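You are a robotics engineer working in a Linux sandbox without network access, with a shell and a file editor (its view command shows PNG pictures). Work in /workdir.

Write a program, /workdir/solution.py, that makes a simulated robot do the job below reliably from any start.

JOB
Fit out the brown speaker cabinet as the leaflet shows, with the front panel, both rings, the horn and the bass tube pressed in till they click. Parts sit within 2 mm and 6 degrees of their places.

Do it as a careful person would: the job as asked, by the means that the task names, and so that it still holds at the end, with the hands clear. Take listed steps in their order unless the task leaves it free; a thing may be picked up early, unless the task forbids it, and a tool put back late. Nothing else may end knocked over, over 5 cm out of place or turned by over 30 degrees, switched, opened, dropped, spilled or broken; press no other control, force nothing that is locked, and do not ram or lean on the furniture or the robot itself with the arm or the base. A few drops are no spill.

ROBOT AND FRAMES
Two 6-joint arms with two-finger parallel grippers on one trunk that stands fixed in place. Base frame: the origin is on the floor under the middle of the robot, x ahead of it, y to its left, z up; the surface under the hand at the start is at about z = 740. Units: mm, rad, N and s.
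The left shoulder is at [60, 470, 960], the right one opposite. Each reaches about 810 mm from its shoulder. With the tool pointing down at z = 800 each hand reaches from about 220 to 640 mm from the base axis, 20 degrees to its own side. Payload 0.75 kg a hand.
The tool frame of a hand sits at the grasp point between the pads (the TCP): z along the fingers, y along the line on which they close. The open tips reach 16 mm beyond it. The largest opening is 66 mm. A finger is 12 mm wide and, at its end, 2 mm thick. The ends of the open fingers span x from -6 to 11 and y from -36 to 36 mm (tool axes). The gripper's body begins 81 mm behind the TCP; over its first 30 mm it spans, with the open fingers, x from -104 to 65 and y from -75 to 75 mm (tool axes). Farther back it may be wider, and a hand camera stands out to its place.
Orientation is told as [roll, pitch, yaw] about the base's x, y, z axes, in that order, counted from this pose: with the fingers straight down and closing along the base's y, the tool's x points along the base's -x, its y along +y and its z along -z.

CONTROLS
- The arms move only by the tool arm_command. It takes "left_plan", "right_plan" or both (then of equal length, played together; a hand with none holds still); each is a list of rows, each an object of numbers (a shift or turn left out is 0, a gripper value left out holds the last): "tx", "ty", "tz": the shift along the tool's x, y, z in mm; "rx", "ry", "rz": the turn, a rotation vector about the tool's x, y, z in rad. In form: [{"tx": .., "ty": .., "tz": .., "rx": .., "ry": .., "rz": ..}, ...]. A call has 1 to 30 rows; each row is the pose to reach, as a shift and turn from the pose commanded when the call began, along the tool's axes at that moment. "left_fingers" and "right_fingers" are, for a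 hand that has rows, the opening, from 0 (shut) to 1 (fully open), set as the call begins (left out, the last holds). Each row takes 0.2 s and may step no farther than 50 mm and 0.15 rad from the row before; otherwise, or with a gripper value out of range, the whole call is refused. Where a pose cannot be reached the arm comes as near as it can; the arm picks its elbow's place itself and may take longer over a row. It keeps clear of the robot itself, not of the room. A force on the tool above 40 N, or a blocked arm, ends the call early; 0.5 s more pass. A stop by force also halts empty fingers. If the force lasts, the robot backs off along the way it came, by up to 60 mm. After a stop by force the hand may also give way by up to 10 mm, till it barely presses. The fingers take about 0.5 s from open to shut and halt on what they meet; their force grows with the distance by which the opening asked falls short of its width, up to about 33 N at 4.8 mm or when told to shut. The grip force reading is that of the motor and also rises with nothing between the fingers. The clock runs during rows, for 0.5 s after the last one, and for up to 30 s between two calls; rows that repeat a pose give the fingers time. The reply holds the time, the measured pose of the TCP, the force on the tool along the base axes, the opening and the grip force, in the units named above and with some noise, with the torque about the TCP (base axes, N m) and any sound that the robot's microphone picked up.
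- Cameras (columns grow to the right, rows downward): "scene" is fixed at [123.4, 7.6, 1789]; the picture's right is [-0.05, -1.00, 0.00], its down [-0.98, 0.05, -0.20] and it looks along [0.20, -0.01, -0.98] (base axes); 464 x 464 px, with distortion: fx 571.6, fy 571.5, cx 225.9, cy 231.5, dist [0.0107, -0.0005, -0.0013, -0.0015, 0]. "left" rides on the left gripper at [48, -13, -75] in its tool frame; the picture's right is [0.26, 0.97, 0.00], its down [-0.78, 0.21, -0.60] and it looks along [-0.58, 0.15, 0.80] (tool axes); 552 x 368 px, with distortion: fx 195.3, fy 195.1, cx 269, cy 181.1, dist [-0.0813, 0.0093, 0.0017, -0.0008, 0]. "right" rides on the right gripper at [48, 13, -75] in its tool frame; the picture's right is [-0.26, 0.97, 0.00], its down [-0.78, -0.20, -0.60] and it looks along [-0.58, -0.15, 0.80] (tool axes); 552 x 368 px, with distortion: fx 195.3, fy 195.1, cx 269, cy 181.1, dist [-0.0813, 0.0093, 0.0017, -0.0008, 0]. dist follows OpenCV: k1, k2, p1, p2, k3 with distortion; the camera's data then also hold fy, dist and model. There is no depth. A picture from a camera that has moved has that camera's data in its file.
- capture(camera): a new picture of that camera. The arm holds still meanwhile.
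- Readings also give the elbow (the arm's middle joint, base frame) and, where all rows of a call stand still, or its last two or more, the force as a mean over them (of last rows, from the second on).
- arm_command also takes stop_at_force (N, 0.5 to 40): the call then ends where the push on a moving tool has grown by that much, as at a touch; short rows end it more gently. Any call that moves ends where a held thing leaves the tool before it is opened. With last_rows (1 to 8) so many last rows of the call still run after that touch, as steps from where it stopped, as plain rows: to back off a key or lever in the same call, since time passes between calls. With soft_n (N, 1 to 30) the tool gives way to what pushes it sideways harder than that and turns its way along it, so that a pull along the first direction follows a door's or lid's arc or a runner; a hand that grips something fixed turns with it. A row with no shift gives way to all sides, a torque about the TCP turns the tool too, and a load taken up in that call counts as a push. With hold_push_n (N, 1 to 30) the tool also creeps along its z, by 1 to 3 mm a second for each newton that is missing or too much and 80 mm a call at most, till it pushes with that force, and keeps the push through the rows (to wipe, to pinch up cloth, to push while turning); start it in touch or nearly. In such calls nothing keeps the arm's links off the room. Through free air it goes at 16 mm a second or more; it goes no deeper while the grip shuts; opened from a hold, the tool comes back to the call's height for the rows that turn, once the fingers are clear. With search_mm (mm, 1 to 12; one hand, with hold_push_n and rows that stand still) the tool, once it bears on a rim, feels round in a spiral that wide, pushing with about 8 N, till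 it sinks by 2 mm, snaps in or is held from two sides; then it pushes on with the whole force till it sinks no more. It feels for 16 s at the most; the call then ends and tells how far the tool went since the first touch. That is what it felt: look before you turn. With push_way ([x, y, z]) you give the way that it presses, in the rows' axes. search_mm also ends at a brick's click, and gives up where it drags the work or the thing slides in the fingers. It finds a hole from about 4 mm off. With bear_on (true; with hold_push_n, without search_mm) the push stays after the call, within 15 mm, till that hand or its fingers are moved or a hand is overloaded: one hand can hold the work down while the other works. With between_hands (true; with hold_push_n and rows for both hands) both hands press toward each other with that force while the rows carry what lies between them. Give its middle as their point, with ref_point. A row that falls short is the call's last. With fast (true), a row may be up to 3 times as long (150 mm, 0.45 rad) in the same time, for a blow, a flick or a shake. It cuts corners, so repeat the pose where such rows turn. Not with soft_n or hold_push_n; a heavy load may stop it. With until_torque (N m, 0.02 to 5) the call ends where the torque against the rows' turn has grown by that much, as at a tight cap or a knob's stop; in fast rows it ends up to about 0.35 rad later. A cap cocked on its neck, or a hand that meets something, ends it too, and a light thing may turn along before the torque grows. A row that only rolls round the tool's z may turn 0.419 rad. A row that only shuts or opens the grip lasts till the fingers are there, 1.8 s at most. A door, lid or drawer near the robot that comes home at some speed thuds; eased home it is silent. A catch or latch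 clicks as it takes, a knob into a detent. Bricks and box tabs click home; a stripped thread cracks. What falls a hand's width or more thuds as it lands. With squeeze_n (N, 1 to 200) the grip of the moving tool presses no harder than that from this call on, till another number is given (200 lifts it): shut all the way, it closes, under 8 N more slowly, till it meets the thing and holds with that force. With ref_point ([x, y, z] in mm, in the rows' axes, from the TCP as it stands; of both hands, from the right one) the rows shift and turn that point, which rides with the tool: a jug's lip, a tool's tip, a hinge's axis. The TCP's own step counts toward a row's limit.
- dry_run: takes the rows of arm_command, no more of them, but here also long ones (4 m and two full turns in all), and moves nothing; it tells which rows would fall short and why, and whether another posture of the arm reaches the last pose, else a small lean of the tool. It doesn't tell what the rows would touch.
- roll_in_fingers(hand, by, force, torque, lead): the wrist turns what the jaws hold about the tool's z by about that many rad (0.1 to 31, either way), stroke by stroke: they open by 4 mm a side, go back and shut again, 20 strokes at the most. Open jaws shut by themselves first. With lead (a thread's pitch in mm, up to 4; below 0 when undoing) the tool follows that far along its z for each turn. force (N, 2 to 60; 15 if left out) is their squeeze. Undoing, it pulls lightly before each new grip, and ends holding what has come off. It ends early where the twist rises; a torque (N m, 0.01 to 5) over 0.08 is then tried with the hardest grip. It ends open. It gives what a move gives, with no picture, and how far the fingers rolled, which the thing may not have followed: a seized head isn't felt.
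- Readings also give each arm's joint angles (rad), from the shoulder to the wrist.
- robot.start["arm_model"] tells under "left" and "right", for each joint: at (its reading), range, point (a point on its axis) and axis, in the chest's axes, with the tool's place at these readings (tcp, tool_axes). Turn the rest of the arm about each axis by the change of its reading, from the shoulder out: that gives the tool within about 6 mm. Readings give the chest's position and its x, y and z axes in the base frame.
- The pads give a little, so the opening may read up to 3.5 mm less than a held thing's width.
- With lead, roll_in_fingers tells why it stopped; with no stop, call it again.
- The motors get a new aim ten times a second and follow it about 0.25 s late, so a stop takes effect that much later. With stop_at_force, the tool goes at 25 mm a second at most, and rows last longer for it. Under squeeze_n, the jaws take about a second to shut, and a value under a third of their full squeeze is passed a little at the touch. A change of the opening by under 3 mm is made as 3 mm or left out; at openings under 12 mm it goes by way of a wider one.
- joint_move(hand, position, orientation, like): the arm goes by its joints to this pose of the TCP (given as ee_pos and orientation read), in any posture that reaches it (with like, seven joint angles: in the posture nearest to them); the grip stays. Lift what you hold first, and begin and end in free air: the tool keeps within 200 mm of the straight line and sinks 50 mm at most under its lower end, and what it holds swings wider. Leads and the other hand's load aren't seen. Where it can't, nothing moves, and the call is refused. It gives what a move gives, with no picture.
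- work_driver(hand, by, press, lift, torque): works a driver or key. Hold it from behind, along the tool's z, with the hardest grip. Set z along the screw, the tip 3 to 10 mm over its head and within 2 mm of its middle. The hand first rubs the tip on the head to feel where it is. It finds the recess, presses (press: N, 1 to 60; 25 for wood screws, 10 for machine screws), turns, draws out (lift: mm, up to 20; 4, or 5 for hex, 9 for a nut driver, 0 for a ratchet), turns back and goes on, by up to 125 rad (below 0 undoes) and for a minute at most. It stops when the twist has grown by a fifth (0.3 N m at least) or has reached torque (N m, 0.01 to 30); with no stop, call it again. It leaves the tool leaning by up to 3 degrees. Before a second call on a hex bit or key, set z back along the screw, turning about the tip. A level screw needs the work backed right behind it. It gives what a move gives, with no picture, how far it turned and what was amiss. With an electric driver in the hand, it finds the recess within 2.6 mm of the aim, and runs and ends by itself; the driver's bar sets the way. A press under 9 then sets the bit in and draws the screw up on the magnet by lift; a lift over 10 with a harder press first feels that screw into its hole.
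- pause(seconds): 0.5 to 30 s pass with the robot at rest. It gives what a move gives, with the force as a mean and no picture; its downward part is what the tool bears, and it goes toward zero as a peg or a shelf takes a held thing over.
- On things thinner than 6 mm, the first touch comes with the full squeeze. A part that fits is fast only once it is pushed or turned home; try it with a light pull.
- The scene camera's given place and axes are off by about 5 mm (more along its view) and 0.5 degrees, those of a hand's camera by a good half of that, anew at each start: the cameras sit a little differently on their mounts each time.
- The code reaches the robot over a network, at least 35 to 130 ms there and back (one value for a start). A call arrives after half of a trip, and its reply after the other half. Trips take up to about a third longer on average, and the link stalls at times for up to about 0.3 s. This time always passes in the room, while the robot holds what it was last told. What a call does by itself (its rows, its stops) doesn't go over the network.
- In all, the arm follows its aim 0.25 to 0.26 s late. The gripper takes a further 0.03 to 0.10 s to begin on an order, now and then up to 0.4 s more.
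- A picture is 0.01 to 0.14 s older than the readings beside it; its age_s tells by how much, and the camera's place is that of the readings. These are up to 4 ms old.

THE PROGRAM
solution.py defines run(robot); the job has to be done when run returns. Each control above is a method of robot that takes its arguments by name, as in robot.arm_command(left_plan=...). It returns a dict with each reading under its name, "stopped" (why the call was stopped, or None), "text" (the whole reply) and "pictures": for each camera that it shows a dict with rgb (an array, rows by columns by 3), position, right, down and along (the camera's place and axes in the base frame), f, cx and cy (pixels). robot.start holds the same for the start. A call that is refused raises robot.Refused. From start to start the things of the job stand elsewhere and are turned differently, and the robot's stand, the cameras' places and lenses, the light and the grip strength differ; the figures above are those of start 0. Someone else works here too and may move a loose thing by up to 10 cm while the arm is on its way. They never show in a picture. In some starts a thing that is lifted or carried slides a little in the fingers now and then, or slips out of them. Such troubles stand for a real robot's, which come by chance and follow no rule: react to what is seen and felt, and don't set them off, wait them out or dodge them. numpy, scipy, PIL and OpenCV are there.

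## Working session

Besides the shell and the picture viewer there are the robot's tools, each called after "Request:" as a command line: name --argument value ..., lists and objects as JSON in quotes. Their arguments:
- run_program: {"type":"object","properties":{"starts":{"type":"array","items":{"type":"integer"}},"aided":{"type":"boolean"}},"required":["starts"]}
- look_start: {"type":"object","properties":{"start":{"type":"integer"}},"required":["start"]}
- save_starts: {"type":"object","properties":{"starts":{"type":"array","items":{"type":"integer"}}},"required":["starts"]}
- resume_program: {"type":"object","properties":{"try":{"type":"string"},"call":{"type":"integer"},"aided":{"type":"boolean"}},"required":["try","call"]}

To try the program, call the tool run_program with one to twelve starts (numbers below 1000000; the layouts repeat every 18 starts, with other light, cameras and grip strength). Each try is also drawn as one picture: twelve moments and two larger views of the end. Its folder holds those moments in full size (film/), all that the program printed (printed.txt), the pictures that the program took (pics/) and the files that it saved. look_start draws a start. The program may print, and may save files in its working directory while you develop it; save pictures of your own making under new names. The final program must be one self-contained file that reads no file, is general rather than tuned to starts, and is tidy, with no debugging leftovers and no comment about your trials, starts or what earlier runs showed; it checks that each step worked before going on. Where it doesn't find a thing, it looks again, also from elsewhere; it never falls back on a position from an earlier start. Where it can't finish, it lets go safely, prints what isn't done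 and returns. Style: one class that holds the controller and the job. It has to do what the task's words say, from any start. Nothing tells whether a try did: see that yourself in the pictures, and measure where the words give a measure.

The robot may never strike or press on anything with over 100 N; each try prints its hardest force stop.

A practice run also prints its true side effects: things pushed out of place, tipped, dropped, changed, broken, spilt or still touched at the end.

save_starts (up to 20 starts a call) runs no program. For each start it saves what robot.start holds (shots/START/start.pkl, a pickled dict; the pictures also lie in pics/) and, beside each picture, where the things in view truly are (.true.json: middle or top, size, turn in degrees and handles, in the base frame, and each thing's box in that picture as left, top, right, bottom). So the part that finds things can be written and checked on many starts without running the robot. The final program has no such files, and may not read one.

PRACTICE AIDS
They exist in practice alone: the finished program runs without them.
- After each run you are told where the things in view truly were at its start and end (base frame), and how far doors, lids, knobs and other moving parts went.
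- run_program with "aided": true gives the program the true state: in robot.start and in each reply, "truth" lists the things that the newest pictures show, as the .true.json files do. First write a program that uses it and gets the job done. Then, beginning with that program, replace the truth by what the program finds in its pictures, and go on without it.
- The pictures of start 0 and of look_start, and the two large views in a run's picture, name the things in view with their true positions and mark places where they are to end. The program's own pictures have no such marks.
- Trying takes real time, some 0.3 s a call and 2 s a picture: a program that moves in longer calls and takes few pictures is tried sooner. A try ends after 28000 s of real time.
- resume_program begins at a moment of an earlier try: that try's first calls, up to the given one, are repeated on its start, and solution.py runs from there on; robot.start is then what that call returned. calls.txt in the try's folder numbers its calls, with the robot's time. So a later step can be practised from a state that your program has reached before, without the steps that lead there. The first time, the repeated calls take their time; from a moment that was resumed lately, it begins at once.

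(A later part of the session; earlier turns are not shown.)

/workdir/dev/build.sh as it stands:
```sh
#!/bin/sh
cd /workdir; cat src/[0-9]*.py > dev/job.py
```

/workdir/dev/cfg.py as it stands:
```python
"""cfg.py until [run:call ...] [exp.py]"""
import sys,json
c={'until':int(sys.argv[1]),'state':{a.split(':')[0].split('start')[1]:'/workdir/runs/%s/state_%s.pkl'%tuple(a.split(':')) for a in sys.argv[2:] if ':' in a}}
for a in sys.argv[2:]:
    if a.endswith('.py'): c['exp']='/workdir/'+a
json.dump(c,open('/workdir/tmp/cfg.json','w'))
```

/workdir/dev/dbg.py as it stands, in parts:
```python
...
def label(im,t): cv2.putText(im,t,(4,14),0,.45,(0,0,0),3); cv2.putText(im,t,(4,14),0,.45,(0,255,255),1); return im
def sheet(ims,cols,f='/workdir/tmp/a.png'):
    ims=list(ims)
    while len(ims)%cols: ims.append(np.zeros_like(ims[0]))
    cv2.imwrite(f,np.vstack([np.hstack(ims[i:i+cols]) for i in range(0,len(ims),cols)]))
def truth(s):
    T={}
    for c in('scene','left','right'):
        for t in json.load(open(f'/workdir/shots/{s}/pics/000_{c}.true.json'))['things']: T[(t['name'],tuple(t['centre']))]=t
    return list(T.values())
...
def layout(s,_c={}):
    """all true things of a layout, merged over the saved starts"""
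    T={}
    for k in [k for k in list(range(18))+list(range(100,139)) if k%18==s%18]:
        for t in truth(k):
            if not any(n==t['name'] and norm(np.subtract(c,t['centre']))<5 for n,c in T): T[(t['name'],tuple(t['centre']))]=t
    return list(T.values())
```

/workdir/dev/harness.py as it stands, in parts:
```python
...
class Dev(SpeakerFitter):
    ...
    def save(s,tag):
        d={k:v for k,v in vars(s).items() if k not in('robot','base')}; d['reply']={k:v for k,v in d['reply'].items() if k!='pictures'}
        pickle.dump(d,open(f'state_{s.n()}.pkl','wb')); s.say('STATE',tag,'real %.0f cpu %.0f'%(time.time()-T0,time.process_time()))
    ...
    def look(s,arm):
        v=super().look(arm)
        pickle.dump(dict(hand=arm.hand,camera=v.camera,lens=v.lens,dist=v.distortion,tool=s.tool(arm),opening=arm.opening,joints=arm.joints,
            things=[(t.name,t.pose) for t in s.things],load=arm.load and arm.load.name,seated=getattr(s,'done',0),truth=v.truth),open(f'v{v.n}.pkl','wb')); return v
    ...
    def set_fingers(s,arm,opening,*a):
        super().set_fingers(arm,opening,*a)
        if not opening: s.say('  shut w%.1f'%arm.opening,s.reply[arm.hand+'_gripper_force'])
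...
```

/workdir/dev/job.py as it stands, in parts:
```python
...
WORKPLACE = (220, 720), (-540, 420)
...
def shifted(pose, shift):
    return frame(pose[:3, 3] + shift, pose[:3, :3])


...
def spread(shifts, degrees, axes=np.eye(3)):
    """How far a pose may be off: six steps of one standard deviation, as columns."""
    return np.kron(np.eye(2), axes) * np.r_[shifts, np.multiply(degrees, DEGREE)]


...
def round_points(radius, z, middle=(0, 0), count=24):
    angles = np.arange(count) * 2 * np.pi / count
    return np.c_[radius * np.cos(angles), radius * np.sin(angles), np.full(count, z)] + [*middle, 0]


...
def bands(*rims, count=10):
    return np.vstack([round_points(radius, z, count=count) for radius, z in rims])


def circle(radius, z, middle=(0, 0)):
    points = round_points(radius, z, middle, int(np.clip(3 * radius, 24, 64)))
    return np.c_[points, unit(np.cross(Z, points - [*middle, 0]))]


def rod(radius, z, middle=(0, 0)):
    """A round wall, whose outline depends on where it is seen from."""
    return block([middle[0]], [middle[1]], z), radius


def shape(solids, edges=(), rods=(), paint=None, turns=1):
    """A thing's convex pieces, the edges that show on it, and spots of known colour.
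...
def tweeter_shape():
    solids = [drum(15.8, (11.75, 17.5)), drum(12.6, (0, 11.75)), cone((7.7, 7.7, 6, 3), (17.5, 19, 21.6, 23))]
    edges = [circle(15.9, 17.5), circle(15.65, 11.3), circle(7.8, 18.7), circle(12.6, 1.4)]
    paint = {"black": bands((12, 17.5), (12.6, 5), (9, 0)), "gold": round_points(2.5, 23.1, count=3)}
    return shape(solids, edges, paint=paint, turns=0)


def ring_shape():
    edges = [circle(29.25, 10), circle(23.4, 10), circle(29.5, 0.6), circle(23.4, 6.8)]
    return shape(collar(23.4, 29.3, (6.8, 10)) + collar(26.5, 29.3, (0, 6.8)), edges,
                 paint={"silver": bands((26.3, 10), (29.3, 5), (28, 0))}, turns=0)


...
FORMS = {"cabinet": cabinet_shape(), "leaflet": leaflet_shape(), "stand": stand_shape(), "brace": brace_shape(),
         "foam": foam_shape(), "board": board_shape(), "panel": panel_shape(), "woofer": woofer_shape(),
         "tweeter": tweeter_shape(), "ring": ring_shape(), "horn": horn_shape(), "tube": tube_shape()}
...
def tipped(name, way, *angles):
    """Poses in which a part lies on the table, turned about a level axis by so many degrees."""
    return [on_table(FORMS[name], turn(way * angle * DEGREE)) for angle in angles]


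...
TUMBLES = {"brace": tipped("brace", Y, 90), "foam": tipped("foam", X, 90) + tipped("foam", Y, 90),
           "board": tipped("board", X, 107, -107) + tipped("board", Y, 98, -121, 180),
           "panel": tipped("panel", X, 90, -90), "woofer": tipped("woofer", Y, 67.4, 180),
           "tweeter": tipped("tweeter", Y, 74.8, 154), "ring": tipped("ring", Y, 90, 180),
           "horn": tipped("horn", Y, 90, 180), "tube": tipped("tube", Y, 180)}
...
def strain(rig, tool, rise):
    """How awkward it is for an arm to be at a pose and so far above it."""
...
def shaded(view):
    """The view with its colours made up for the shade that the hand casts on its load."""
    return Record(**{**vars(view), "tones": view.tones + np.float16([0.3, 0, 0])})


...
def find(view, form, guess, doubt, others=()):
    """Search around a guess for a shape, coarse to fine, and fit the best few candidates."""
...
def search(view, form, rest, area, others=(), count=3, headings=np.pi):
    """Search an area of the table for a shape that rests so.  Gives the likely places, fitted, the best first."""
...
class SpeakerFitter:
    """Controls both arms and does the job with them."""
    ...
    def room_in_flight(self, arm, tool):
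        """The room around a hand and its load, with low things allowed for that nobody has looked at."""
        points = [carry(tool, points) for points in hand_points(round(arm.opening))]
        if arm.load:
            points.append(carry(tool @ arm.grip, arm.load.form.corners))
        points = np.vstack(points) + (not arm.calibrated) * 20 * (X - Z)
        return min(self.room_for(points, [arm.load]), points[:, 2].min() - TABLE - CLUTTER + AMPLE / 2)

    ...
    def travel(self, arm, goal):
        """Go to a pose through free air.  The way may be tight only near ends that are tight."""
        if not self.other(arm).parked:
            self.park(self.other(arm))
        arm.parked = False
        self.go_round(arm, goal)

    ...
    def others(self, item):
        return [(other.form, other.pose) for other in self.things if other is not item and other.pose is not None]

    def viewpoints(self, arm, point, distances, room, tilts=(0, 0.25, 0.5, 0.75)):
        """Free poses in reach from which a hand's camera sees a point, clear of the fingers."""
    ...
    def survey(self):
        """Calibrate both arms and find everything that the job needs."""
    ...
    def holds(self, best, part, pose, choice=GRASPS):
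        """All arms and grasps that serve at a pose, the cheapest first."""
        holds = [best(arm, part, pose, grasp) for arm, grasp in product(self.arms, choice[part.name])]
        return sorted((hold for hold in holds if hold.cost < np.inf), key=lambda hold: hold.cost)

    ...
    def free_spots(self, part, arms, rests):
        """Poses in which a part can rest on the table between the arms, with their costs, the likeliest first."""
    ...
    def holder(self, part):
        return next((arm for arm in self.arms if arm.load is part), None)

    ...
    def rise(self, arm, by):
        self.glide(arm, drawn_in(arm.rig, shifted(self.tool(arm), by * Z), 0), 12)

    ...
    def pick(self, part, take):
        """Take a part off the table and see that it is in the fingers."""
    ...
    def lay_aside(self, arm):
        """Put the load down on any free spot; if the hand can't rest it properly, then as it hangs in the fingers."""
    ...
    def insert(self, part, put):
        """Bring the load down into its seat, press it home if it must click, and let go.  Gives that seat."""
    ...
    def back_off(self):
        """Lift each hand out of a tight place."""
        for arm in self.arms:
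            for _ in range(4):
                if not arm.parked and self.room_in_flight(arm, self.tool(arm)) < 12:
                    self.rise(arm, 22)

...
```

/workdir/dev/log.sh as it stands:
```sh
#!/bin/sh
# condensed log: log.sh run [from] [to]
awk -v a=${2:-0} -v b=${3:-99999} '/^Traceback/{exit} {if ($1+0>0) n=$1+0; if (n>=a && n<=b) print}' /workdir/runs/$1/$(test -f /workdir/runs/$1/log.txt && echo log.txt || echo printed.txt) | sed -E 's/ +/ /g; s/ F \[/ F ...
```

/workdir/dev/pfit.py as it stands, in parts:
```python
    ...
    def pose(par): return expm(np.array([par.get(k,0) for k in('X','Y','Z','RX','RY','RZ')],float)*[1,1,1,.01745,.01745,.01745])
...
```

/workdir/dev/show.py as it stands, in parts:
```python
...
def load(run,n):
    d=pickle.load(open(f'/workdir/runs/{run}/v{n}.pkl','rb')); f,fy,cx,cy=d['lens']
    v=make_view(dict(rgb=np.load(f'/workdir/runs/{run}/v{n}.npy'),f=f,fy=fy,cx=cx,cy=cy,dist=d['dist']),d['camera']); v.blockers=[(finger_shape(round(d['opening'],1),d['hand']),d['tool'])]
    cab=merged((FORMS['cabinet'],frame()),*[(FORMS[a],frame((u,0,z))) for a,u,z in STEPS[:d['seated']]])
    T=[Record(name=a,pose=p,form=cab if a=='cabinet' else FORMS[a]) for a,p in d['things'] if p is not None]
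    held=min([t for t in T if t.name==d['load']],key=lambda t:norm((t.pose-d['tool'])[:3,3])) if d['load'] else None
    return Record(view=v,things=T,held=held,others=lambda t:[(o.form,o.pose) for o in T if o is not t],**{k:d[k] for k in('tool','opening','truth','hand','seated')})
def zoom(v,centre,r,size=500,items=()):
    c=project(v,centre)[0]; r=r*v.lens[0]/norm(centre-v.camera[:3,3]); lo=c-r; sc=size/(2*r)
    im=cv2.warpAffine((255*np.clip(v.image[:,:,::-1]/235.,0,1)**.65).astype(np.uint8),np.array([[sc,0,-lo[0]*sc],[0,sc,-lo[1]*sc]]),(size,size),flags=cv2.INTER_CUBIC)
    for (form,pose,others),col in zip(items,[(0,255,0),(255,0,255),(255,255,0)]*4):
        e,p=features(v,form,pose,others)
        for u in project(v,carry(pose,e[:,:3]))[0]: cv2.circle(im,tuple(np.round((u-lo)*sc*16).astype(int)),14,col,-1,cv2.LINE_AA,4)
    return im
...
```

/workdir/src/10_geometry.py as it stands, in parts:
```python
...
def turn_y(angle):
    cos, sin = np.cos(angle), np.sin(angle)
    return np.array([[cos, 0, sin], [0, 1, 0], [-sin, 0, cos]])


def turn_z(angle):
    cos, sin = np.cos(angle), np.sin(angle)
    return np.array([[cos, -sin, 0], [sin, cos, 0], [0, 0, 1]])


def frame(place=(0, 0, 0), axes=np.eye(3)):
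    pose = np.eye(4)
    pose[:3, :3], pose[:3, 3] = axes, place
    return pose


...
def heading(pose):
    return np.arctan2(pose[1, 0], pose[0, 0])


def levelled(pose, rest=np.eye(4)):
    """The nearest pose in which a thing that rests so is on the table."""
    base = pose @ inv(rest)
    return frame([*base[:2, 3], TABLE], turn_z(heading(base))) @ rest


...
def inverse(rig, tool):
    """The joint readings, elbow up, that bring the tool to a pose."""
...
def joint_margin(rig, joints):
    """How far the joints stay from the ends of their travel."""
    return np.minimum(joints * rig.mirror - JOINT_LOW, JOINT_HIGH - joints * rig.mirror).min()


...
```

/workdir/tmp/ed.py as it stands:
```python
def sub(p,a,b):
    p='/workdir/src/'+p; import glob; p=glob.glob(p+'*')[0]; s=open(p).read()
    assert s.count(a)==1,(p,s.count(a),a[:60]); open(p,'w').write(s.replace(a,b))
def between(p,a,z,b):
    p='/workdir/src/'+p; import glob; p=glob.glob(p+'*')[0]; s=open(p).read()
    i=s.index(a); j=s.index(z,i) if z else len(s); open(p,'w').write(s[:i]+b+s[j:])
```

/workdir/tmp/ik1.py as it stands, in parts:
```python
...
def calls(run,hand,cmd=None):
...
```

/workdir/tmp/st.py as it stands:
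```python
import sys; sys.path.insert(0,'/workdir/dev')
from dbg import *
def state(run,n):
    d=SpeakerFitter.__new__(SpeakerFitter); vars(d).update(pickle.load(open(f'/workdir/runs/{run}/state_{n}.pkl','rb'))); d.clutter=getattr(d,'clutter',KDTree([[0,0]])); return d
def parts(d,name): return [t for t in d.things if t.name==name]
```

View /workdir/tmp/a.png

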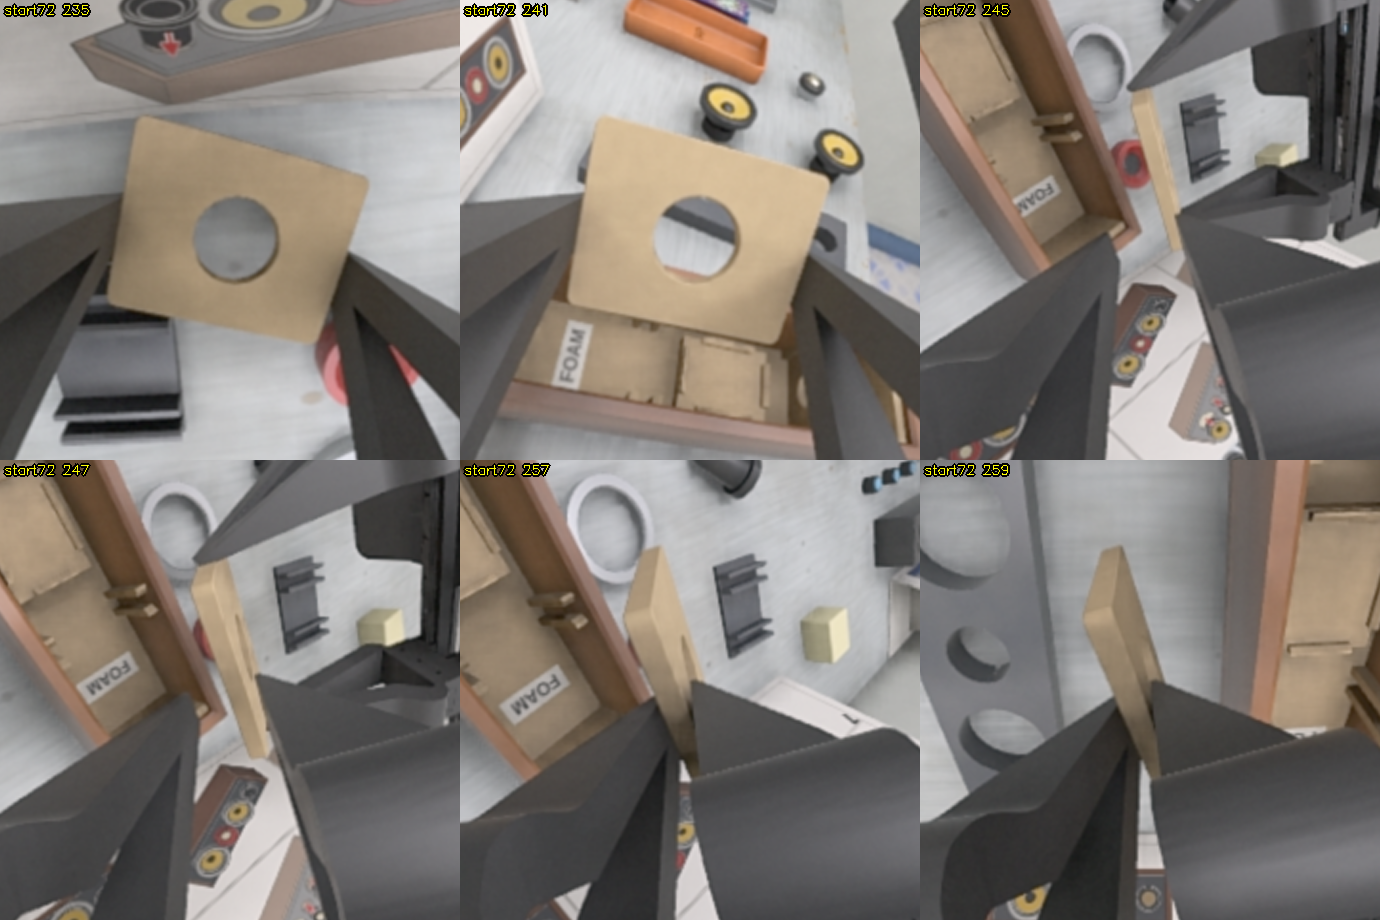

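```bash
cd /workdir; python3 dev/cfg.py 6 049_start88:521
```

```text
(no output)
```

Request:
resume_program --try "049_start88" --call 521 --aided true

```text
start 88: the program ran to its end; ended at 1755 s after 280 calls; force stops 1, the hardest at 40 N; side effects: none; picture: runs/052_start88/film.png
truly, at the start (base frame, mm): brown speaker cabinet middle [479.0, -50.0, 771.0], turned -86.0 degrees; green crossover board middle [566.0, 266.0, 751.0], turned -50.0 degrees; foam block middle [436.0, 124.0, 758.0], turned 176.0 degrees; cabinet brace middle [511.0, 172.0, 768.0], turned -125.0 degrees; cabinet brace middle [550.0, 144.0, 768.0], turned -125.0 degrees; woofer middle [353.0, -336.0, 756.0], turned -159.0 degrees; woofer middle [642.0, -304.0, 756.0], turned 175.0 degrees; tweeter middle [507.0, -309.0, 752.0], turned 138.0 degrees; grey front panel middle [429.0, -186.0, 748.0], turned -115.0 degrees; silver trim ring middle [354.0, 66.0, 745.0], turned -69.0 degrees; silver trim ring middle [448.0, 45.0, 745.0], turned -89.0 degrees; red tweeter horn middle [530.0, 45.0, 747.0], turned 125.0 degrees; black bass tube middle [416.0, 217.0, 754.0], turned 38.0 degrees; orange scrap tray middle [495.0, -400.0, 751.0], turned -90.0 degrees; speaker leaflet middle [681.0, -20.0, 887.0], turned -90.0 degrees; corroded phone board middle [506.0, -490.0, 755.0], turned -90.0 degrees
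truly, at the end (base frame, mm): brown speaker cabinet middle [478.0, -50.0, 771.0], turned -87.0 degrees; green crossover board middle [462.0, -52.0, 769.0], turned -86.0 degrees; foam block middle [550.0, -46.0, 766.0], turned -87.0 degrees; cabinet brace middle [412.0, -54.0, 771.0], turned -86.0 degrees; cabinet brace middle [512.0, -49.0, 771.0], turned -86.0 degrees; woofer middle [353.0, -336.0, 756.0], turned -159.0 degrees; woofer middle [642.0, -304.0, 756.0], turned 175.0 degrees; tweeter middle [428.0, -268.0, 747.0], turned -2.0 degrees; grey front panel middle [478.0, -50.0, 804.0], turned -87.0 degrees; silver trim ring middle [343.0, 131.0, 745.0], turned -69.0 degrees; silver trim ring middle [448.0, 45.0, 745.0], turned -89.0 degrees; red tweeter horn middle [530.0, 45.0, 747.0], turned 125.0 degrees; black bass tube middle [416.0, 217.0, 754.0], turned 38.0 degrees; orange scrap tray middle [495.0, -400.0, 751.0], turned -90.0 degrees; speaker leaflet middle [681.0, -20.0, 887.0], turned -90.0 degrees; corroded phone board middle [506.0, -490.0, 755.0], turned -90.0 degrees
Trying again: the tweeter wasn't where it had been seen.
Trying again: the tweeter wasn't where it had been seen.
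Trying again: no way is found to bring the tweeter to its place.
Trying again: the tweeter wasn't where it had been seen.
Trying again: the tweeter wasn't where it had been seen.
Trying again: no way is found to bring the tweeter to its place.
Trying again: no way is found to bring the tweeter to its place.
Trying again: the right arm was stopped on its way.
 801  1755s pictures 188 real 801 cpu 163 MB 205
```

```bash
cd /workdir; sh dev/log.sh 052_start88 | grep -v STATE | cut -c1-200 | head -60; cd dev; R=40 python3 show.py 052_start88 $(ls ../runs/052_start88/v*.pkl | sed -E 's/.*v([0-9]+).pkl/\1r/' | sort -n | sed -n '1,3p')
```

```text
521 plan tweeter 45.3 right w32 tilt 69 drop 0 relay [438.6 49.1] (5s)
524 sight tweeter FAIL q0.49 n61 [0 0 0][0 0 0] T[428 -268 747] y-2 t180 z[736, 759]
524 seek tweeter 1 False
533 seek tweeter 3 False
533 seek tweeter 0 False
542 seek tweeter 4 [282.3 116.9 -1.2]
Trying again: the tweeter wasn't where it had been seen.
542 plan tweeter 46.1 left w32 tilt 46 drop 0 relay [368.6 19.3] (3s)
548 sight tweeter FAIL q0.36 n78 [0 0 0][0 0 0] T[428 -268 747] y-2 t180 z[736, 759]
548 seek tweeter 1 False
554 seek tweeter 2 [277.4 -1.2 -4.3]
Trying again: the tweeter wasn't where it had been seen.
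554 plan tweeter inf (3s)
Trying again: no way is found to bring the tweeter to its place.
558 seek tweeter 2 False
566 seek tweeter 2 False
576 seek tweeter 4 [448.5 357.4 -12.8]
576 plan tweeter 46.4 left w32 tilt 46 drop 0 relay [368.6 89.3] (3s)
583 sight tweeter FAIL q0.36 n63 [0 0 0][0 0 0] T[428 -268 747] y-2 t180 z[736, 759]
583 seek tweeter 1 [453.8 465.7 172.8]
Trying again: the tweeter wasn't where it had been seen.
583 plan tweeter 43.7 left w32 tilt 46 drop 0 relay [437 16.1] (3s)
588 sight tweeter FAIL q0.37 n98 [0 0 0][0 0 0] T[428 -268 747] y-2 t180 z[736, 759]
588 seek tweeter 1 False
595 seek tweeter 3 [602.7 439.7 -95.7]
Trying again: the tweeter wasn't where it had been seen.
595 plan tweeter inf (2s)
Trying again: no way is found to bring the tweeter to its place.
603 seek tweeter 4 False
603 seek tweeter 0 False
617 seek tweeter 4 False
628 seek tweeter 3 [675.7 -459.6 -155.4]
628 plan tweeter inf (2s)
Trying again: no way is found to bring the tweeter to its place.
[635] stopped in row 12 (right hand): the force on the tool passed its limit at 40 N (the readings are from after the stop); the commanded pose is now the measured one st
Trying again: the right arm was stopped on its way.
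[636] stops so far: 1, the hardest at 40 N
[637] stops so far: 1, the hardest at 40 N
[639] stops so far: 1, the hardest at 40 N
[640] stops so far: 1, the hardest at 40 N
[642] stops so far: 1, the hardest at 40 N
[643] stops so far: 1, the hardest at 40 N
644 seek tweeter 3 False
644 seek tweeter 0 False
[645] stops so far: 1, the hardest at 40 N
[647] stops so far: 1, the hardest at 40 N
[649] stops so far: 1, the hardest at 40 N
[650] stops so far: 1, the hardest at 40 N
[652] stops so far: 1, the hardest at 40 N
[653] stops so far: 1, the hardest at 40 N
654 seek tweeter 4 False
[655] stops so far: 1, the hardest at 40 N
[656] stops so far: 1, the hardest at 40 N
[657] stops so far: 1, the hardest at 40 N
[658] stops so far: 1, the hardest at 40 N
[660] stops so far: 1, the hardest at 40 N
[661] stops so far: 1, the hardest at 40 N
[663] stops so far: 1, the hardest at 40 N
664 seek tweeter 3 [475.7 -523.9 -85.2]
664 plan tweeter 45.7 right w32 tilt 69 drop 0 relay [366 48.3] (4s)
drawn
```

View /workdir/tmp/a.png

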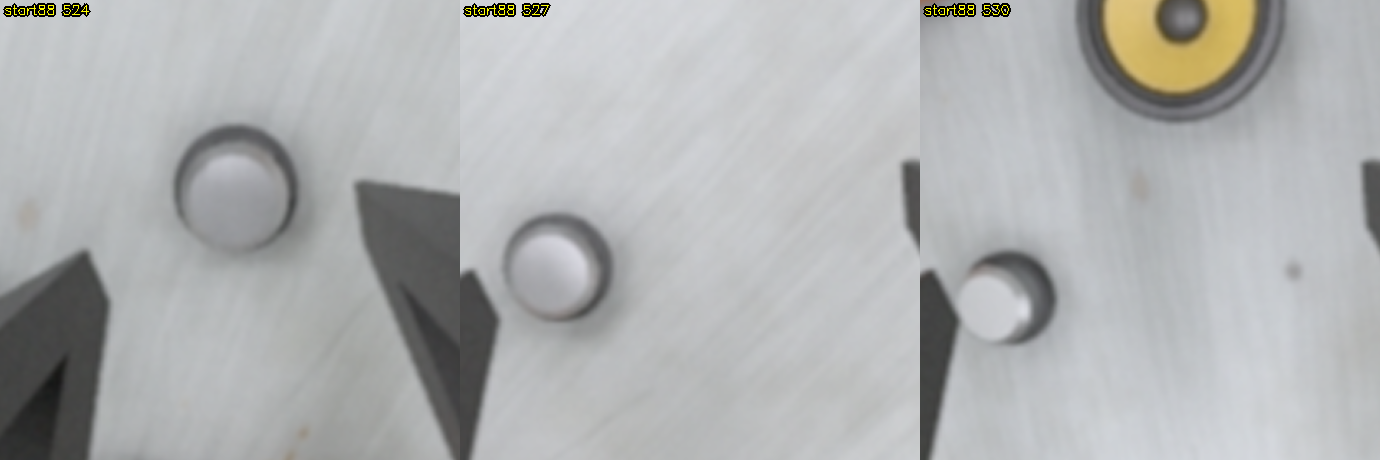

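```bash
cd /workdir; cat > tmp/q.py <<'E'
from st import *
C=pickle.load(open('/workdir/runs/052_start88/calls.pkl','rb'))
for n in range(629,638):
    name,kw,r=C[n-522]; print(n,name,[ (k,len(v)) for k,v in kw.items() if k.endswith('plan')],r['right_ee_pos'],r['right_orientation'],r['right_ft_force'],r['right_elbow'],r['right_joint angles'],r['left_ee_pos'])
d=state('049_start88',521); print(d.leaflet.pose[:3,3],heading(d.leaflet.pose))
print([(t['name'],t['centre'],t['size']) for t in layout(16) if t['centre'][1]<-380])
E
OMP_NUM_THREADS=1 python3 tmp/q.py; ls runs/052_start88/v63*; cd dev; python3 - <<'E'
from show import *
ims=[cv2.resize(load('052_start88',n).view.image[:,:,::-1].clip(0,255).astype(np.uint8),(690,460)) for n in (631,634) if __import__('os').path.exists(f'/workdir/runs/052_start88/v{n}.pkl')]
print(len(ims))
E
```

```text
629 arm_command [('left_plan', 22)] [274.2, -578.2, 986.4] [0.058, -0.032, -0.342] [1.0, 0.3, -0.5] [12.0, -443.1, 1260.8] [-0.518, -0.377, 0.0, 2.201, 0.065, 1.299, -0.195] [255.8, 593.5, 983.5]
630 arm_command [('left_plan', 3)] [274.2, -578.2, 986.4] [0.058, -0.032, -0.342] [-0.3, -0.1, 0.2] [12.0, -443.1, 1260.8] [-0.518, -0.377, 0.0, 2.201, 0.065, 1.299, -0.195] [252.2, 594.9, 982.7]
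631 arm_command [('right_plan', 22)] [566.4, -444.2, 860.8] [0.485, 0.307, -1.112] [0.9, -0.3, 1.8] [257.0, -497.9, 1192.2] [-0.141, 0.513, 0.0, 1.632, 0.695, 0.859, 0.618] [251.7, 594.8, 982.3]
632 arm_command [('right_plan', 3)] [566.8, -444.0, 841.2] [0.485, 0.307, -1.112] [0.7, 0.0, 1.1] [266.0, -499.1, 1185.0] [-0.14, 0.55, 0.0, 1.642, 0.723, 0.822, 0.576] [251.5, 594.7, 982.2]
runs/052_start88/v633.npy
runs/052_start88/v633.pkl
runs/052_start88/v638.npy
runs/052_start88/v638.pkl
0Traceback (most recent call last):
  File "/workdir/tmp/q.py", line 4, in <module>
    name,kw,r=C[n-522]; print(n,name,[ (k,len(v)) for k,v in kw.items() if k.endswith('plan')],r['right_ee_pos'],r['right_orientation'],r['right_ft_force'],r['right_elbow'],r['right_joint angles'],r['left_ee_pos'])
                                                                                               ~^^^^^^^^^^^^^^^^
KeyError: 'right_ee_pos'
```

```bash
cd /workdir; cat > tmp/q.py <<'E'
from st import *
from show import load
C=pickle.load(open('/workdir/runs/052_start88/calls.pkl','rb'))
for n in range(633,638):
    name,kw,r=C[n-522]
    if 'right_ee_pos' in r: print(n,name,[ (k,len(v)) for k,v in kw.items() if k.endswith('plan')],r['right_ee_pos'],r['right_orientation'],r['right_ft_force'],r['right_elbow'],r['right_joint angles'])
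d=state('049_start88',521); print(d.leaflet.pose[:3,3],heading(d.leaflet.pose))
T=load('052_start88',633).truth; T=T['things'] if isinstance(T,dict) else T
print([(t['name'],t['centre'],t['size']) for t in T])
cv2.imwrite('/workdir/tmp/a.png',np.hstack([cv2.resize(load('052_start88',n).view.image[:,:,::-1].clip(0,255).astype(np.uint8),(690,460)) for n in (633,638)]))
E
OMP_NUM_THREADS=1 python3 tmp/q.py
```

```text
634 arm_command [('right_plan', 22)] [558.9, -411.2, 859.7] [0.152, -0.314, 0.14] [-3.1, 0.1, 0.9] [246.0, -461.0, 1202.0] [0.047, 0.461, 0.0, 1.653, 0.265, 0.747, -0.288]
635 arm_command [('right_plan', 12)] [636.6, -381.7, 860.6] [-0.119, -0.309, 0.693] [-1.3, 0.4, 0.9] [296.0, -439.1, 1152.9] [0.131, 0.695, 0.0, 1.227, 0.079, 0.897, -0.583]
636 arm_command [('right_plan', 22)] [520.4, -429.7, 867.8] [0.509, 0.061, -0.763] [3.6, -0.6, -1.1] [220.0, -485.0, 1220.0] [-0.093, 0.358, 0.0, 1.848, 0.649, 0.757, 0.244]
637 arm_command [('right_plan', 11)] [565.4, -448.0, 872.9] [0.53, 0.299, -1.108] [-4.4, 1.0, -0.1] [248.0, -499.1, 1199.8] [-0.155, 0.475, 0.0, 1.667, 0.737, 0.838, 0.572]
[624.84 -25.4  740.  ] -0.020150618475658237
[('brown speaker cabinet', [478.0, -50.0, 771.0], [76.0, 232.0, 62.0]), ('green crossover board', [462.0, -52.0, 769.0], [36.0, 46.0, 22.0]), ('foam block', [550.0, -46.0, 766.0], [48.0, 38.0, 36.0]), ('cabinet brace', [412.0, -54.0, 771.0], [59.0, 6.0, 47.0]), ('cabinet brace', [512.0, -49.0, 771.0], [59.0, 6.0, 47.0]), ('woofer', [353.0, -336.0, 756.0], [52.0, 52.0, 31.0]), ('woofer', [642.0, -304.0, 756.0], [52.0, 52.0, 31.0]), ('tweeter', [428.0, -268.0, 747.0], [32.0, 32.0, 23.0]), ('grey front panel', [478.0, -50.0, 804.0], [59.0, 215.0, 16.0]), ('silver trim ring', [343.0, 131.0, 745.0], [59.0, 57.0, 10.0]), ('silver trim ring',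 [448.0, 45.0, 745.0], [59.0, 57.0, 10.0]), ('red tweeter horn', [530.0, 45.0, 747.0], [39.0, 39.0, 14.0]), ('black bass tube', [416.0, 217.0, 754.0], [32.0, 30.0, 44.0]), ('corroded phone board', [506.0, -490.0, 755.0], [43.0, 110.0, 5.0]), ('orange scrap tray', [495.0, -400.0, 751.0], [75.0, 150.0, 22.0]), ('blue board rest', [505.0, -490.0, 746.0], [30.0, 124.0, 12.0])]
```

View /workdir/tmp/a.png

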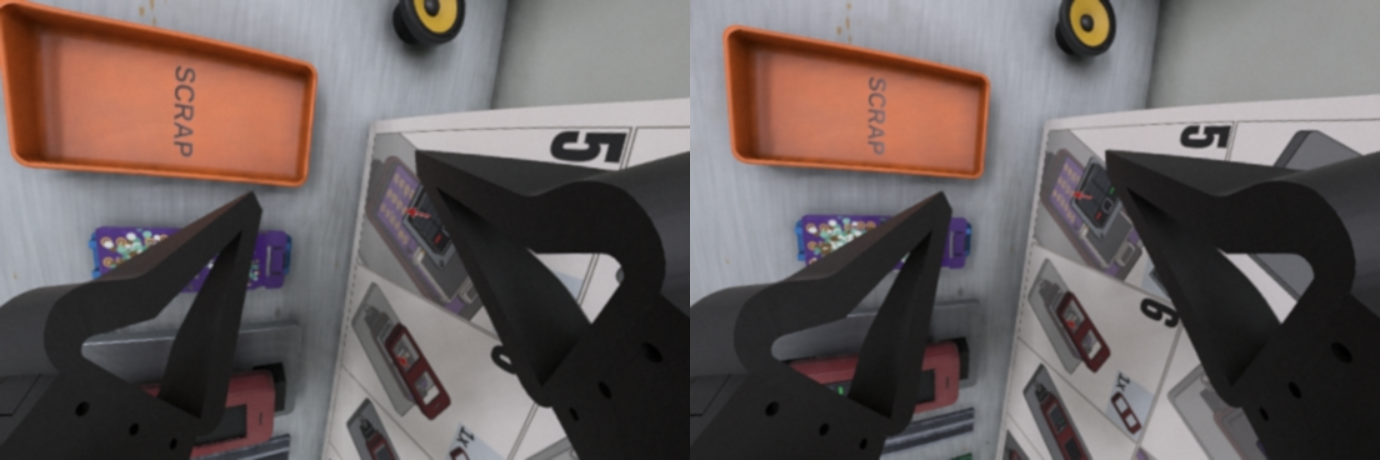

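```bash
cd /workdir; cat > tmp/tumble.py <<'E'
# tip a part out of a turned hand over a free spot, to get tumbled parts
_S=int(os.getcwd().split('start')[-1].split('_')[0])
def tumble(s,part,degrees):
    part.pose=levelled(part.pose,part.rest); takes=s.holds(s.best_take,part,part.pose)
    if not takes: return None
    s.pick(part,takes[0]); arm=takes[0].arm; rng=np.random.default_rng(_S+int(degrees))
    s.rise(arm,40)
    spots=s.free_spots(part,[arm],[frame()])
    for h,k in product((50,70,90,120,150,190),range(400)):
        place=spots[rng.integers(min(len(spots),100))][1][:3,3]+h*Z
        axes=turn_z(rng.uniform(0,6.3))@turn_y(degrees*DEGREE)@turn_z(rng.uniform(0,6.3))
        tool=frame(place,axes)@frame(-(part.form.low+part.form.high)/2)@inv(arm.grip)
        if strain(arm.rig,tool,45)<40 and joint_margin(arm.rig,inverse(arm.rig,tool))>.12 and s.room_in_flight(arm,tool)>14: break
    else: s.say('no tumble pose'); s.lay_aside(arm); return None
    s.travel(arm,tool); arm.load=None; part.pose=s.tool(arm)@arm.grip
    s.set_fingers(arm,66); s.say('DROPPED',part.name,degrees,'h',h,f1(place)); part.lost=True
    s.rise(arm,45); part.pose=frame([*place[:2],TABLE])
    return arm
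def gallery(s):
    if not hasattr(s,'done'): s.survey(); s.done=0; s.save('surveyed')
    rng=np.random.default_rng(_S)
    for part in sorted([t for t in s.things if t.name not in('cabinet','stand','panel')],key=lambda t:rng.random()):
        try:
            arm=tumble(s,part,rng.choice([75,100,120,135]))
            if not arm: continue
            for away,tilt in((230,0),(140,.25)):
                poses=list(s.viewpoints(arm,part.pose[:3,3],[away],25,(tilt,.5)))
                if not poses: continue
                s.travel(arm,poses[0]); v=s.look(arm); T=v.truth['things'] if isinstance(v.truth,dict) else v.truth
                c=[t for t in T if KEY.get(t['name'])==part.name and (abs(t['tilt'])>3 or part.name=='tube')]
                if not c: s.say('UPRIGHT or unseen',part.name); break
                t=min(c,key=lambda t:norm(np.subtract(t['centre'],part.pose[:3,3]))); part.pose=frame([*t['centre'][:2],TABLE])
                s.say('GALLERY',part.name,v.n,t['centre'],t['tilt'],t['yaw'],t['foot_top_z'])
        except Trouble as e:
            s.say('trouble',e); s.back_off()
            for a in s.arms:
                if a.load: s.lay_aside(a)
    s.save('end')
if CFG.get('gallery'): Dev.work=gallery
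else:
    def fit_part(s,name,u,z):
        if s.done>=CFG.get('first',{}).get(str(_S),0) and name!='panel' and s.done not in vars(s).setdefault('tumbled',set()) and not any(t.lost or s.holder(t) for t in s.things):
            s.tumbled.add(s.done); s.back_off()
            try: tumble(s,[t for t in s.things if t.name==name][0],np.random.default_rng(_S*20+s.done).choice([75,100,120,135]))
            except Trouble as e: s.say('trouble in tumbling',e)
            if not any(a.load for a in s.arms): s.save('tumbled')
        return SpeakerFitter.fit_part(s,name,u,z)
    Dev.fit_part=fit_part
E
echo '{"until": 12, "state": {}, "exp": "/workdir/tmp/tumble.py", "gallery": 1}' > tmp/cfg.json
```

```text
(no output)
```

Request:
run_program --starts '[126,129,136]' --aided true

```text
start 126: the program ran to its end; ended at 315 s after 129 calls; force stops 0; side effects: sp ring1 is still touched; picture: runs/053_start126/film.png
truly, at the start (base frame, mm): brown speaker cabinet middle [386.0, 9.0, 771.0], turned -84.0 degrees; green crossover board middle [288.0, 217.0, 751.0], turned -8.0 degrees; foam block middle [556.0, 309.0, 758.0], turned 2.0 degrees; cabinet brace middle [467.0, 205.0, 768.0], turned -94.0 degrees; cabinet brace middle [515.0, 202.0, 768.0], turned -94.0 degrees; woofer middle [290.0, -226.0, 756.0], turned -108.0 degrees; woofer middle [402.0, -222.0, 756.0], turned 99.0 degrees; tweeter middle [311.0, -343.0, 752.0], turned -127.0 degrees; grey front panel middle [386.0, -129.0, 748.0], turned -94.0 degrees; silver trim ring middle [305.0, 117.0, 745.0], turned -148.0 degrees; silver trim ring middle [397.0, 107.0, 745.0], turned -86.0 degrees; red tweeter horn middle [471.0, 109.0, 747.0], turned -95.0 degrees; black bass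 tube middle [380.0, 209.0, 754.0], turned 141.0 degrees; black heat sink middle [375.0, 395.0, 758.0], turned -82.0 degrees; brace stand middle [491.0, 204.0, 748.0], turned -94.0 degrees; red fuse middle [310.0, 445.0, 756.0], turned -90.0 degrees
truly, at the end (base frame, mm): brown speaker cabinet middle [386.0, 9.0, 771.0], turned -84.0 degrees; green crossover board middle [288.0, 217.0, 751.0], turned -8.0 degrees; foam block middle [419.0, 174.0, 808.0], turned -1.0 degrees; cabinet brace middle [467.0, 205.0, 768.0], turned -94.0 degrees; cabinet brace middle [515.0, 202.0, 768.0], turned -94.0 degrees; woofer middle [304.0, -168.0, 756.0], turned -33.0 degrees; woofer middle [402.0, -222.0, 756.0], turned 99.0 degrees; tweeter middle [311.0, -343.0, 752.0], turned -127.0 degrees; grey front panel middle [386.0, -128.0, 748.0], turned -95.0 degrees; silver trim ring middle [305.0, 117.0, 745.0], turned -148.0 degrees; silver trim ring middle [415.0, 174.0, 788.0], turned 119.0 degrees; red tweeter horn middle [471.0, 109.0, 747.0], turned -95.0 degrees; black bass tube middle [380.0, 209.0, 754.0], turned 141.0 degrees; brace stand middle [491.0, 204.0, 748.0], turned -94.0 degrees; black heat sink middle [375.0, 395.0, 758.0], turned -82.0 degrees; speaker leaflet middle [620.0, 26.0, 887.0], turned -93.0 degrees
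GAVE UP the ring isn't seen in the fingers
 129   315s pictures 31 real 269 cpu 61 MB 297

start 129: the program ran to its end; ended at 632 s after 375 calls; force stops 0; side effects: sp port on the floor; picture: runs/053_start129/film.png
truly, at the start (base frame, mm): brown speaker cabinet middle [427.0, -9.0, 771.0], turned -91.0 degrees; green crossover board middle [363.0, 205.0, 751.0], turned -172.0 degrees; foam block middle [299.0, 267.0, 758.0], turned -96.0 degrees; cabinet brace middle [485.0, 229.0, 768.0], turned -82.0 degrees; cabinet brace middle [532.0, 236.0, 768.0], turned -82.0 degrees; woofer middle [380.0, -250.0, 756.0], turned 68.0 degrees; woofer middle [495.0, -265.0, 756.0], turned 95.0 degrees; tweeter middle [289.0, -254.0, 752.0], turned -166.0 degrees; grey front panel middle [395.0, -135.0, 748.0], turned -78.0 degrees; silver trim ring middle [295.0, 81.0, 745.0], turned -98.0 degrees; silver trim ring middle [390.0, 122.0, 745.0], turned -101.0 degrees; red tweeter horn middle [468.0, 134.0, 747.0], turned -111.0 degrees; black bass tube middle [295.0, 178.0, 754.0], turned 102.0 degrees; speaker leaflet middle [631.0, 30.0, 887.0], turned -90.0 degrees; orange scrap tray middle [445.0, -350.0, 751.0], turned -90.0 degrees; black heat sink middle [375.0, 395.0, 758.0], turned -82.0 degrees
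truly, at the end (base frame, mm): brown speaker cabinet middle [427.0, -9.0, 771.0], turned -91.0 degrees; green crossover board middle [378.0, 199.0, 751.0], turned 90.0 degrees; foam block middle [275.0, -17.0, 758.0], turned -90.0 degrees; cabinet brace middle [443.0, 71.0, 763.0], turned 1.0 degrees; cabinet brace middle [542.0, 131.0, 743.0], turned 87.0 degrees; woofer middle [388.0, -191.0, 761.0], turned 149.0 degrees; woofer middle [510.0, -199.0, 756.0], turned 114.0 degrees; tweeter middle [580.0, -195.0, 755.0], turned -51.0 degrees; grey front panel middle [395.0, -132.0, 748.0], turned -78.0 degrees; silver trim ring middle [306.0, 102.0, 745.0], turned -108.0 degrees; silver trim ring middle [387.0, 125.0, 745.0], turned -91.0 degrees; red tweeter horn middle [482.0, 142.0, 747.0], turned -150.0 degrees; black bass tube middle [360.0, 248.0, 14.0], turned -64.0 degrees; brace stand middle [508.0, 233.0, 748.0], turned -82.0 degrees; black heat sink middle [375.0, 395.0, 758.0], turned -82.0 degrees; black keypad middle [418.0, -545.0, 783.0], turned -90.0 degrees
 375   632s pictures 70 real 564 cpu 88 MB 296

start 136: the program ran to its end; ended at 635 s after 349 calls; force stops 0; side effects: none; picture: runs/053_start136/film.png
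truly, at the start (base frame, mm): brown speaker cabinet middle [421.0, -96.0, 771.0], turned -82.0 degrees; green crossover board middle [340.0, 190.0, 751.0], turned 58.0 degrees; foam block middle [330.0, 112.0, 758.0], turned 158.0 degrees; cabinet brace middle [420.0, 134.0, 768.0], turned -109.0 degrees; cabinet brace middle [466.0, 118.0, 768.0], turned -109.0 degrees; woofer middle [622.0, -360.0, 756.0], turned 114.0 degrees; woofer middle [393.0, -287.0, 756.0], turned -110.0 degrees; tweeter middle [388.0, -360.0, 752.0], turned -69.0 degrees; grey front panel middle [401.0, -203.0, 748.0], turned -93.0 degrees; silver trim ring middle [299.0, 35.0, 745.0], turned -102.0 degrees; silver trim ring middle [389.0, 33.0, 745.0], turned -69.0 degrees; red tweeter horn middle [475.0, 47.0, 747.0], turned -75.0 degrees; black bass tube middle [291.0, 265.0, 754.0], turned -30.0 degrees; brace stand middle [443.0, 126.0, 748.0], turned -109.0 degrees; black heat sink middle [375.0, 295.0, 758.0], turned -82.0 degrees; speaker leaflet middle [631.0, -70.0, 887.0], turned -90.0 degrees
truly, at the end (base frame, mm): 
 349   635s pictures 68 real 568 cpu 93 MB 288
```

```bash
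cd /workdir; for s in 126 129 136; do echo == $s; grep -E "DROPPED|GALLERY|UPRIGHT|trouble|no tumble" runs/053_start$s/log.txt | sed -E 's/ +/ /g; s/\.0//g' | awk '!($3=="GALLERY" && l==$4){print} {l=($3=="GALLERY")?$4:""}' | cut -c1-100; done; cat > tmp/gal.py <<'E'
from st import *
from show import load,zoom
import re
ims=[]
for s in (126,129,136):
    run=f'053_start{s}'; last={}
    for l in open(f'/workdir/runs/{run}/log.txt'):
        m=re.search(r'GALLERY (\w+) (\d+) (\[.*?\]) (\S+)',l)
        if m: last[m[1],m[3]]=(m[1],int(m[2]),np.array(eval(m[3])),m[4])
    for name,n,c,t in last.values():
        if c[2]>700: ims.append((name,label(zoom(load(run,n).view,c,45,270),f'{s} {n} {name} t{t}')))
sheet([i for _,i in sorted(ims,key=lambda x:x[0])],5)
E
OMP_NUM_THREADS=1 python3 tmp/gal.py
```

```text
== 126
 72 201s DROPPED foam 100 h 150 [398.5 160 890]
 77 215s GALLERY foam 77 [387, 110, 768] 91 156 [740, 796]
 99 255s DROPPED woofer 75 h 70 [334.5 -200 810]
 103 266s UPRIGHT or unseen woofer
 123 299s trouble the ring isn't seen in the fingers
== 129
 70 199s no tumble pose
 102 237s no tumble pose
 140 294s DROPPED brace 120 h 190 [513.9 115.8 930]
 144 306s GALLERY brace 144 [542, 131, 743] 90 87 [740, 746]
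 165 343s DROPPED tweeter 75 h 90 [529.9 -204.2 830]
 168 350s GALLERY tweeter 168 [580, -195, 755] 73 -51 [733, 777]
 188 379s no tumble pose
 218 416s no tumble pose
 221 420s trouble the ring has slipped out of the fingers
 241 443s no tumble pose
 277 489s no tumble pose
 311 535s DROPPED woofer 100 h 120 [385.9 -212.2 860]
 315 546s GALLERY woofer 315 [388, -191, 761] 67 149 [722, 800]
 337 579s no tumble pose
 371 623s DROPPED tube 120 h 70 [313.9 179.8 810]
 375 632s GALLERY tube 375 [360, 248, 14] 84 -64 [-4, 31]
== 136
 84 232s DROPPED board 75 h 90 [286.6 -44 830]
 88 242s GALLERY board 88 [287, -4, 751] 180 -89 [740, 762]
 111 282s DROPPED woofer 75 h 90 [430.6 -292 830]
 115 292s UPRIGHT or unseen woofer
 123 309s trouble the foam wasn't where it had been seen
 144 336s DROPPED tube 75 h 70 [334.6 108 810]
 147 342s GALLERY tube 147 [313, 45, 760] 103 -45 [739, 781]
 169 381s DROPPED tweeter 100 h 120 [510.6 -300 860]
 173 390s UPRIGHT or unseen tweeter
 196 432s DROPPED woofer 100 h 70 [326.6 -300 810]
 199 438s GALLERY woofer 199 [314, -297, 761] 67 120 [723, 798]
 217 469s no tumble pose
 249 503s no tumble pose
 278 532s no tumble pose
 310 571s no tumble pose
 344 620s DROPPED horn 100 h 150 [526.6 84 890]
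 349 635s UPRIGHT or unseen horn
```

View /workdir/tmp/a.png

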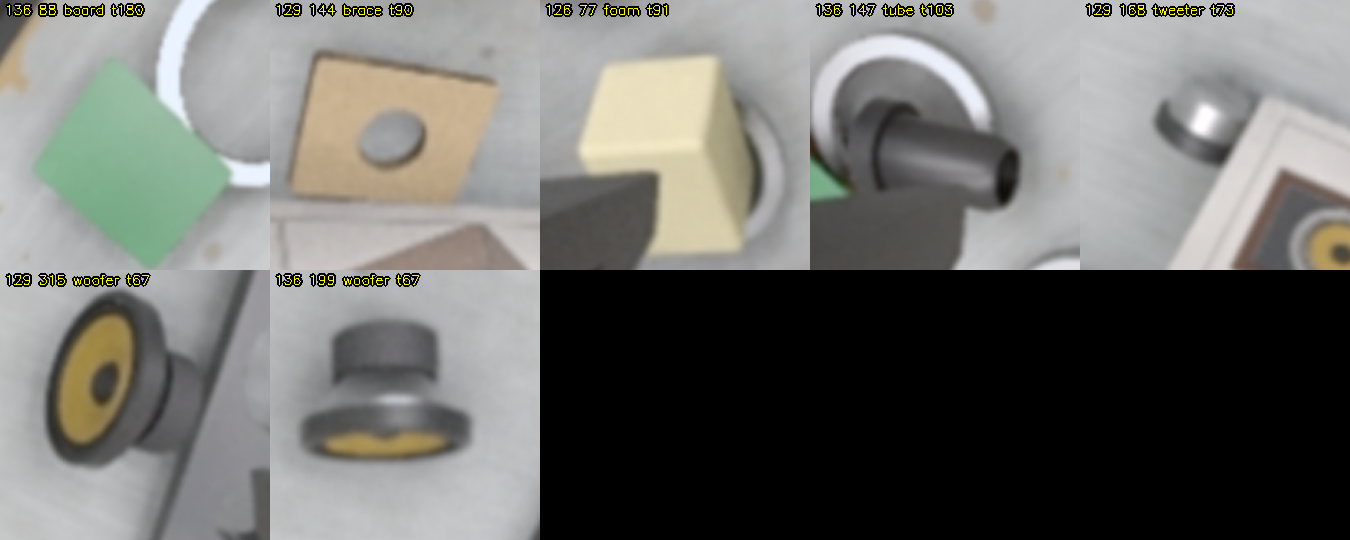

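```bash
cd /workdir; cp dev/job.py tmp/job_old.py; python3 - <<'E'
import sys; sys.path.insert(0,'/workdir/tmp')
from ed import *
between('20','    edges = [circle(15.9, 17.5)','def ring_shape','''    edges = [circle(15.9, 17.5), circle(15.65, 11.3), circle(7.8, 18.7), circle(12.6, 1.4)]
    paint = {"black": bands((12, 17.5), (15.8, 14.6), (14.4, 11.75)), "gold": round_points(2.5, 23.1, count=3),
             "silver": bands((8, 0))}
    return shape(solids, edges, [rod(12.6, (1.4, 11.3))], paint, turns=0)


''')
sub('20','''"tweeter": tipped("tweeter", Y, 74.8, 154), ''','''"tweeter": [*tipped("tweeter", Y, 73.5), shifted(*tipped("tweeter", Y, 180), -4 * Z)],
           ''')
E
sh dev/build.sh; cat > tmp/q.py <<'E'
from st import *
from show import load
import job_old,re,os
from multiprocessing import Pool
def one(f):
    run,n=f.split('/')[-2],int(re.findall(r'v(\d+)',f)[-1]); d=pickle.load(open(f,'rb'))
    if d['load']!='tweeter': return
    d=load(run,n); out=[]
    for F in (job_old.FORMS['tweeter'],FORMS['tweeter']):
        r=find(shaded(d.view),F,d.held.pose,spread([1]*3,[2,2,0]),d.others(d.held)); out+=[r.quality,r.colour] if r else [0,0]
    return run,n,out
if __name__=='__main__':
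    with Pool(2) as P: R=[r for r in P.map(one,sorted(glob.glob('/workdir/runs/050*/v*.pkl'))) if r]
    for run in sorted({r[0] for r in R}): print(run,np.mean([r[2] for r in R if r[0]==run],0))
    for run,ns,name in(('052_start88',(524,527,530,533),'tweeter'),('053_start129',(167,168),'tweeter'),('053_start129',(313,315),'woofer'),('053_start136',(198,199),'woofer'),('053_start136',(86,88),'board'),('053_start129',(142,144),'brace')):
        for n in ns:
            if not os.path.exists(f'/workdir/runs/{run}/v{n}.pkl'): continue
            d=load(run,n); T=d.truth['things'] if isinstance(d.truth,dict) else d.truth
            me=min([t for t in d.things if t.name==name],key=lambda t:abs(t.pose[2,3]-740)+1e3*(abs(heading(t.pose))>1e-6 and name!='tweeter')); out=[]
            for rest in [frame()]+TUMBLES[name]:
                f=search(d.view,FORMS[name],rest,WORKPLACE,d.others(me)); out.append(' '.join('%.2f@%d,%d'%(x.quality,*x.pose[:2,3]) for x in f[:2]))
            print(run,n,name,' | '.join(out))
E
OMP_NUM_THREADS=1 python3 tmp/q.py
```

```text
050_start100 [0.74 0.96 0.73 0.95]
050_start102 [0.66 0.93 0.66 0.91]
050_start106 [0.77 0.95 0.79 0.97]
050_start107 [0.53 0.97 0.52 0.96]
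050_start110 [0.65 0.97 0.65 0.97]
050_start112 [0.67 0.95 0.66 0.94]
050_start90 [0.74 0.97 0.74 0.98]
050_start91 [0.62 0.62 0.65 0.68]
050_start93 [0.63 0.95 0.62 0.95]
050_start96 [0.77 0.95 0.78 0.96]
052_start88 524 tweeter 0.46@710,-505 0.35@463,-527 | 0.45@730,-534 0.38@738,-525 | 0.80@432,-277 0.37@563,-558
052_start88 527 tweeter 0.53@628,-310 0.33@434,-275 | 0.32@436,-267 0.31@427,-288 | 0.87@433,-277 0.40@627,-410
052_start88 530 tweeter 0.35@425,-277 0.29@290,-301 | 0.48@354,-71 0.30@377,-70 | 0.65@432,-275 0.36@285,-309
052_start88 533 tweeter 0.39@431,-274 0.36@708,-496 | 0.48@657,-468 0.28@671,-457 | 0.76@432,-277 0.40@632,-416
053_start129 168 tweeter 0.34@603,-143 0.31@573,-203 | 0.47@661,-27 0.40@595,-176 | 0.53@663,-538 0.48@611,-140
053_start129 315 woofer 0.91@507,-203 0.35@601,-135 | 0.74@385,-180 0.64@531,-198 | 0.52@668,-454 0.37@521,-200
053_start136 199 woofer 0.79@443,-257 0.31@619,-243 | 0.50@300,-308 0.47@391,-265 | 0.46@482,-202 0.42@365,-212
053_start136 88 board 0.43@655,-235 0.38@667,-410 | 0.44@291,-21 0.43@291,0 | 0.41@291,0 0.32@305,-14 | 0.34@286,1 0.32@286,-13 | 0.50@297,-10 0.47@286,-6 | 0.88@291,-11 0.87@291,-11
053_start129 144 brace 0.36@520,-34 0.29@489,11 | 0.88@518,127 0.87@565,124
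```

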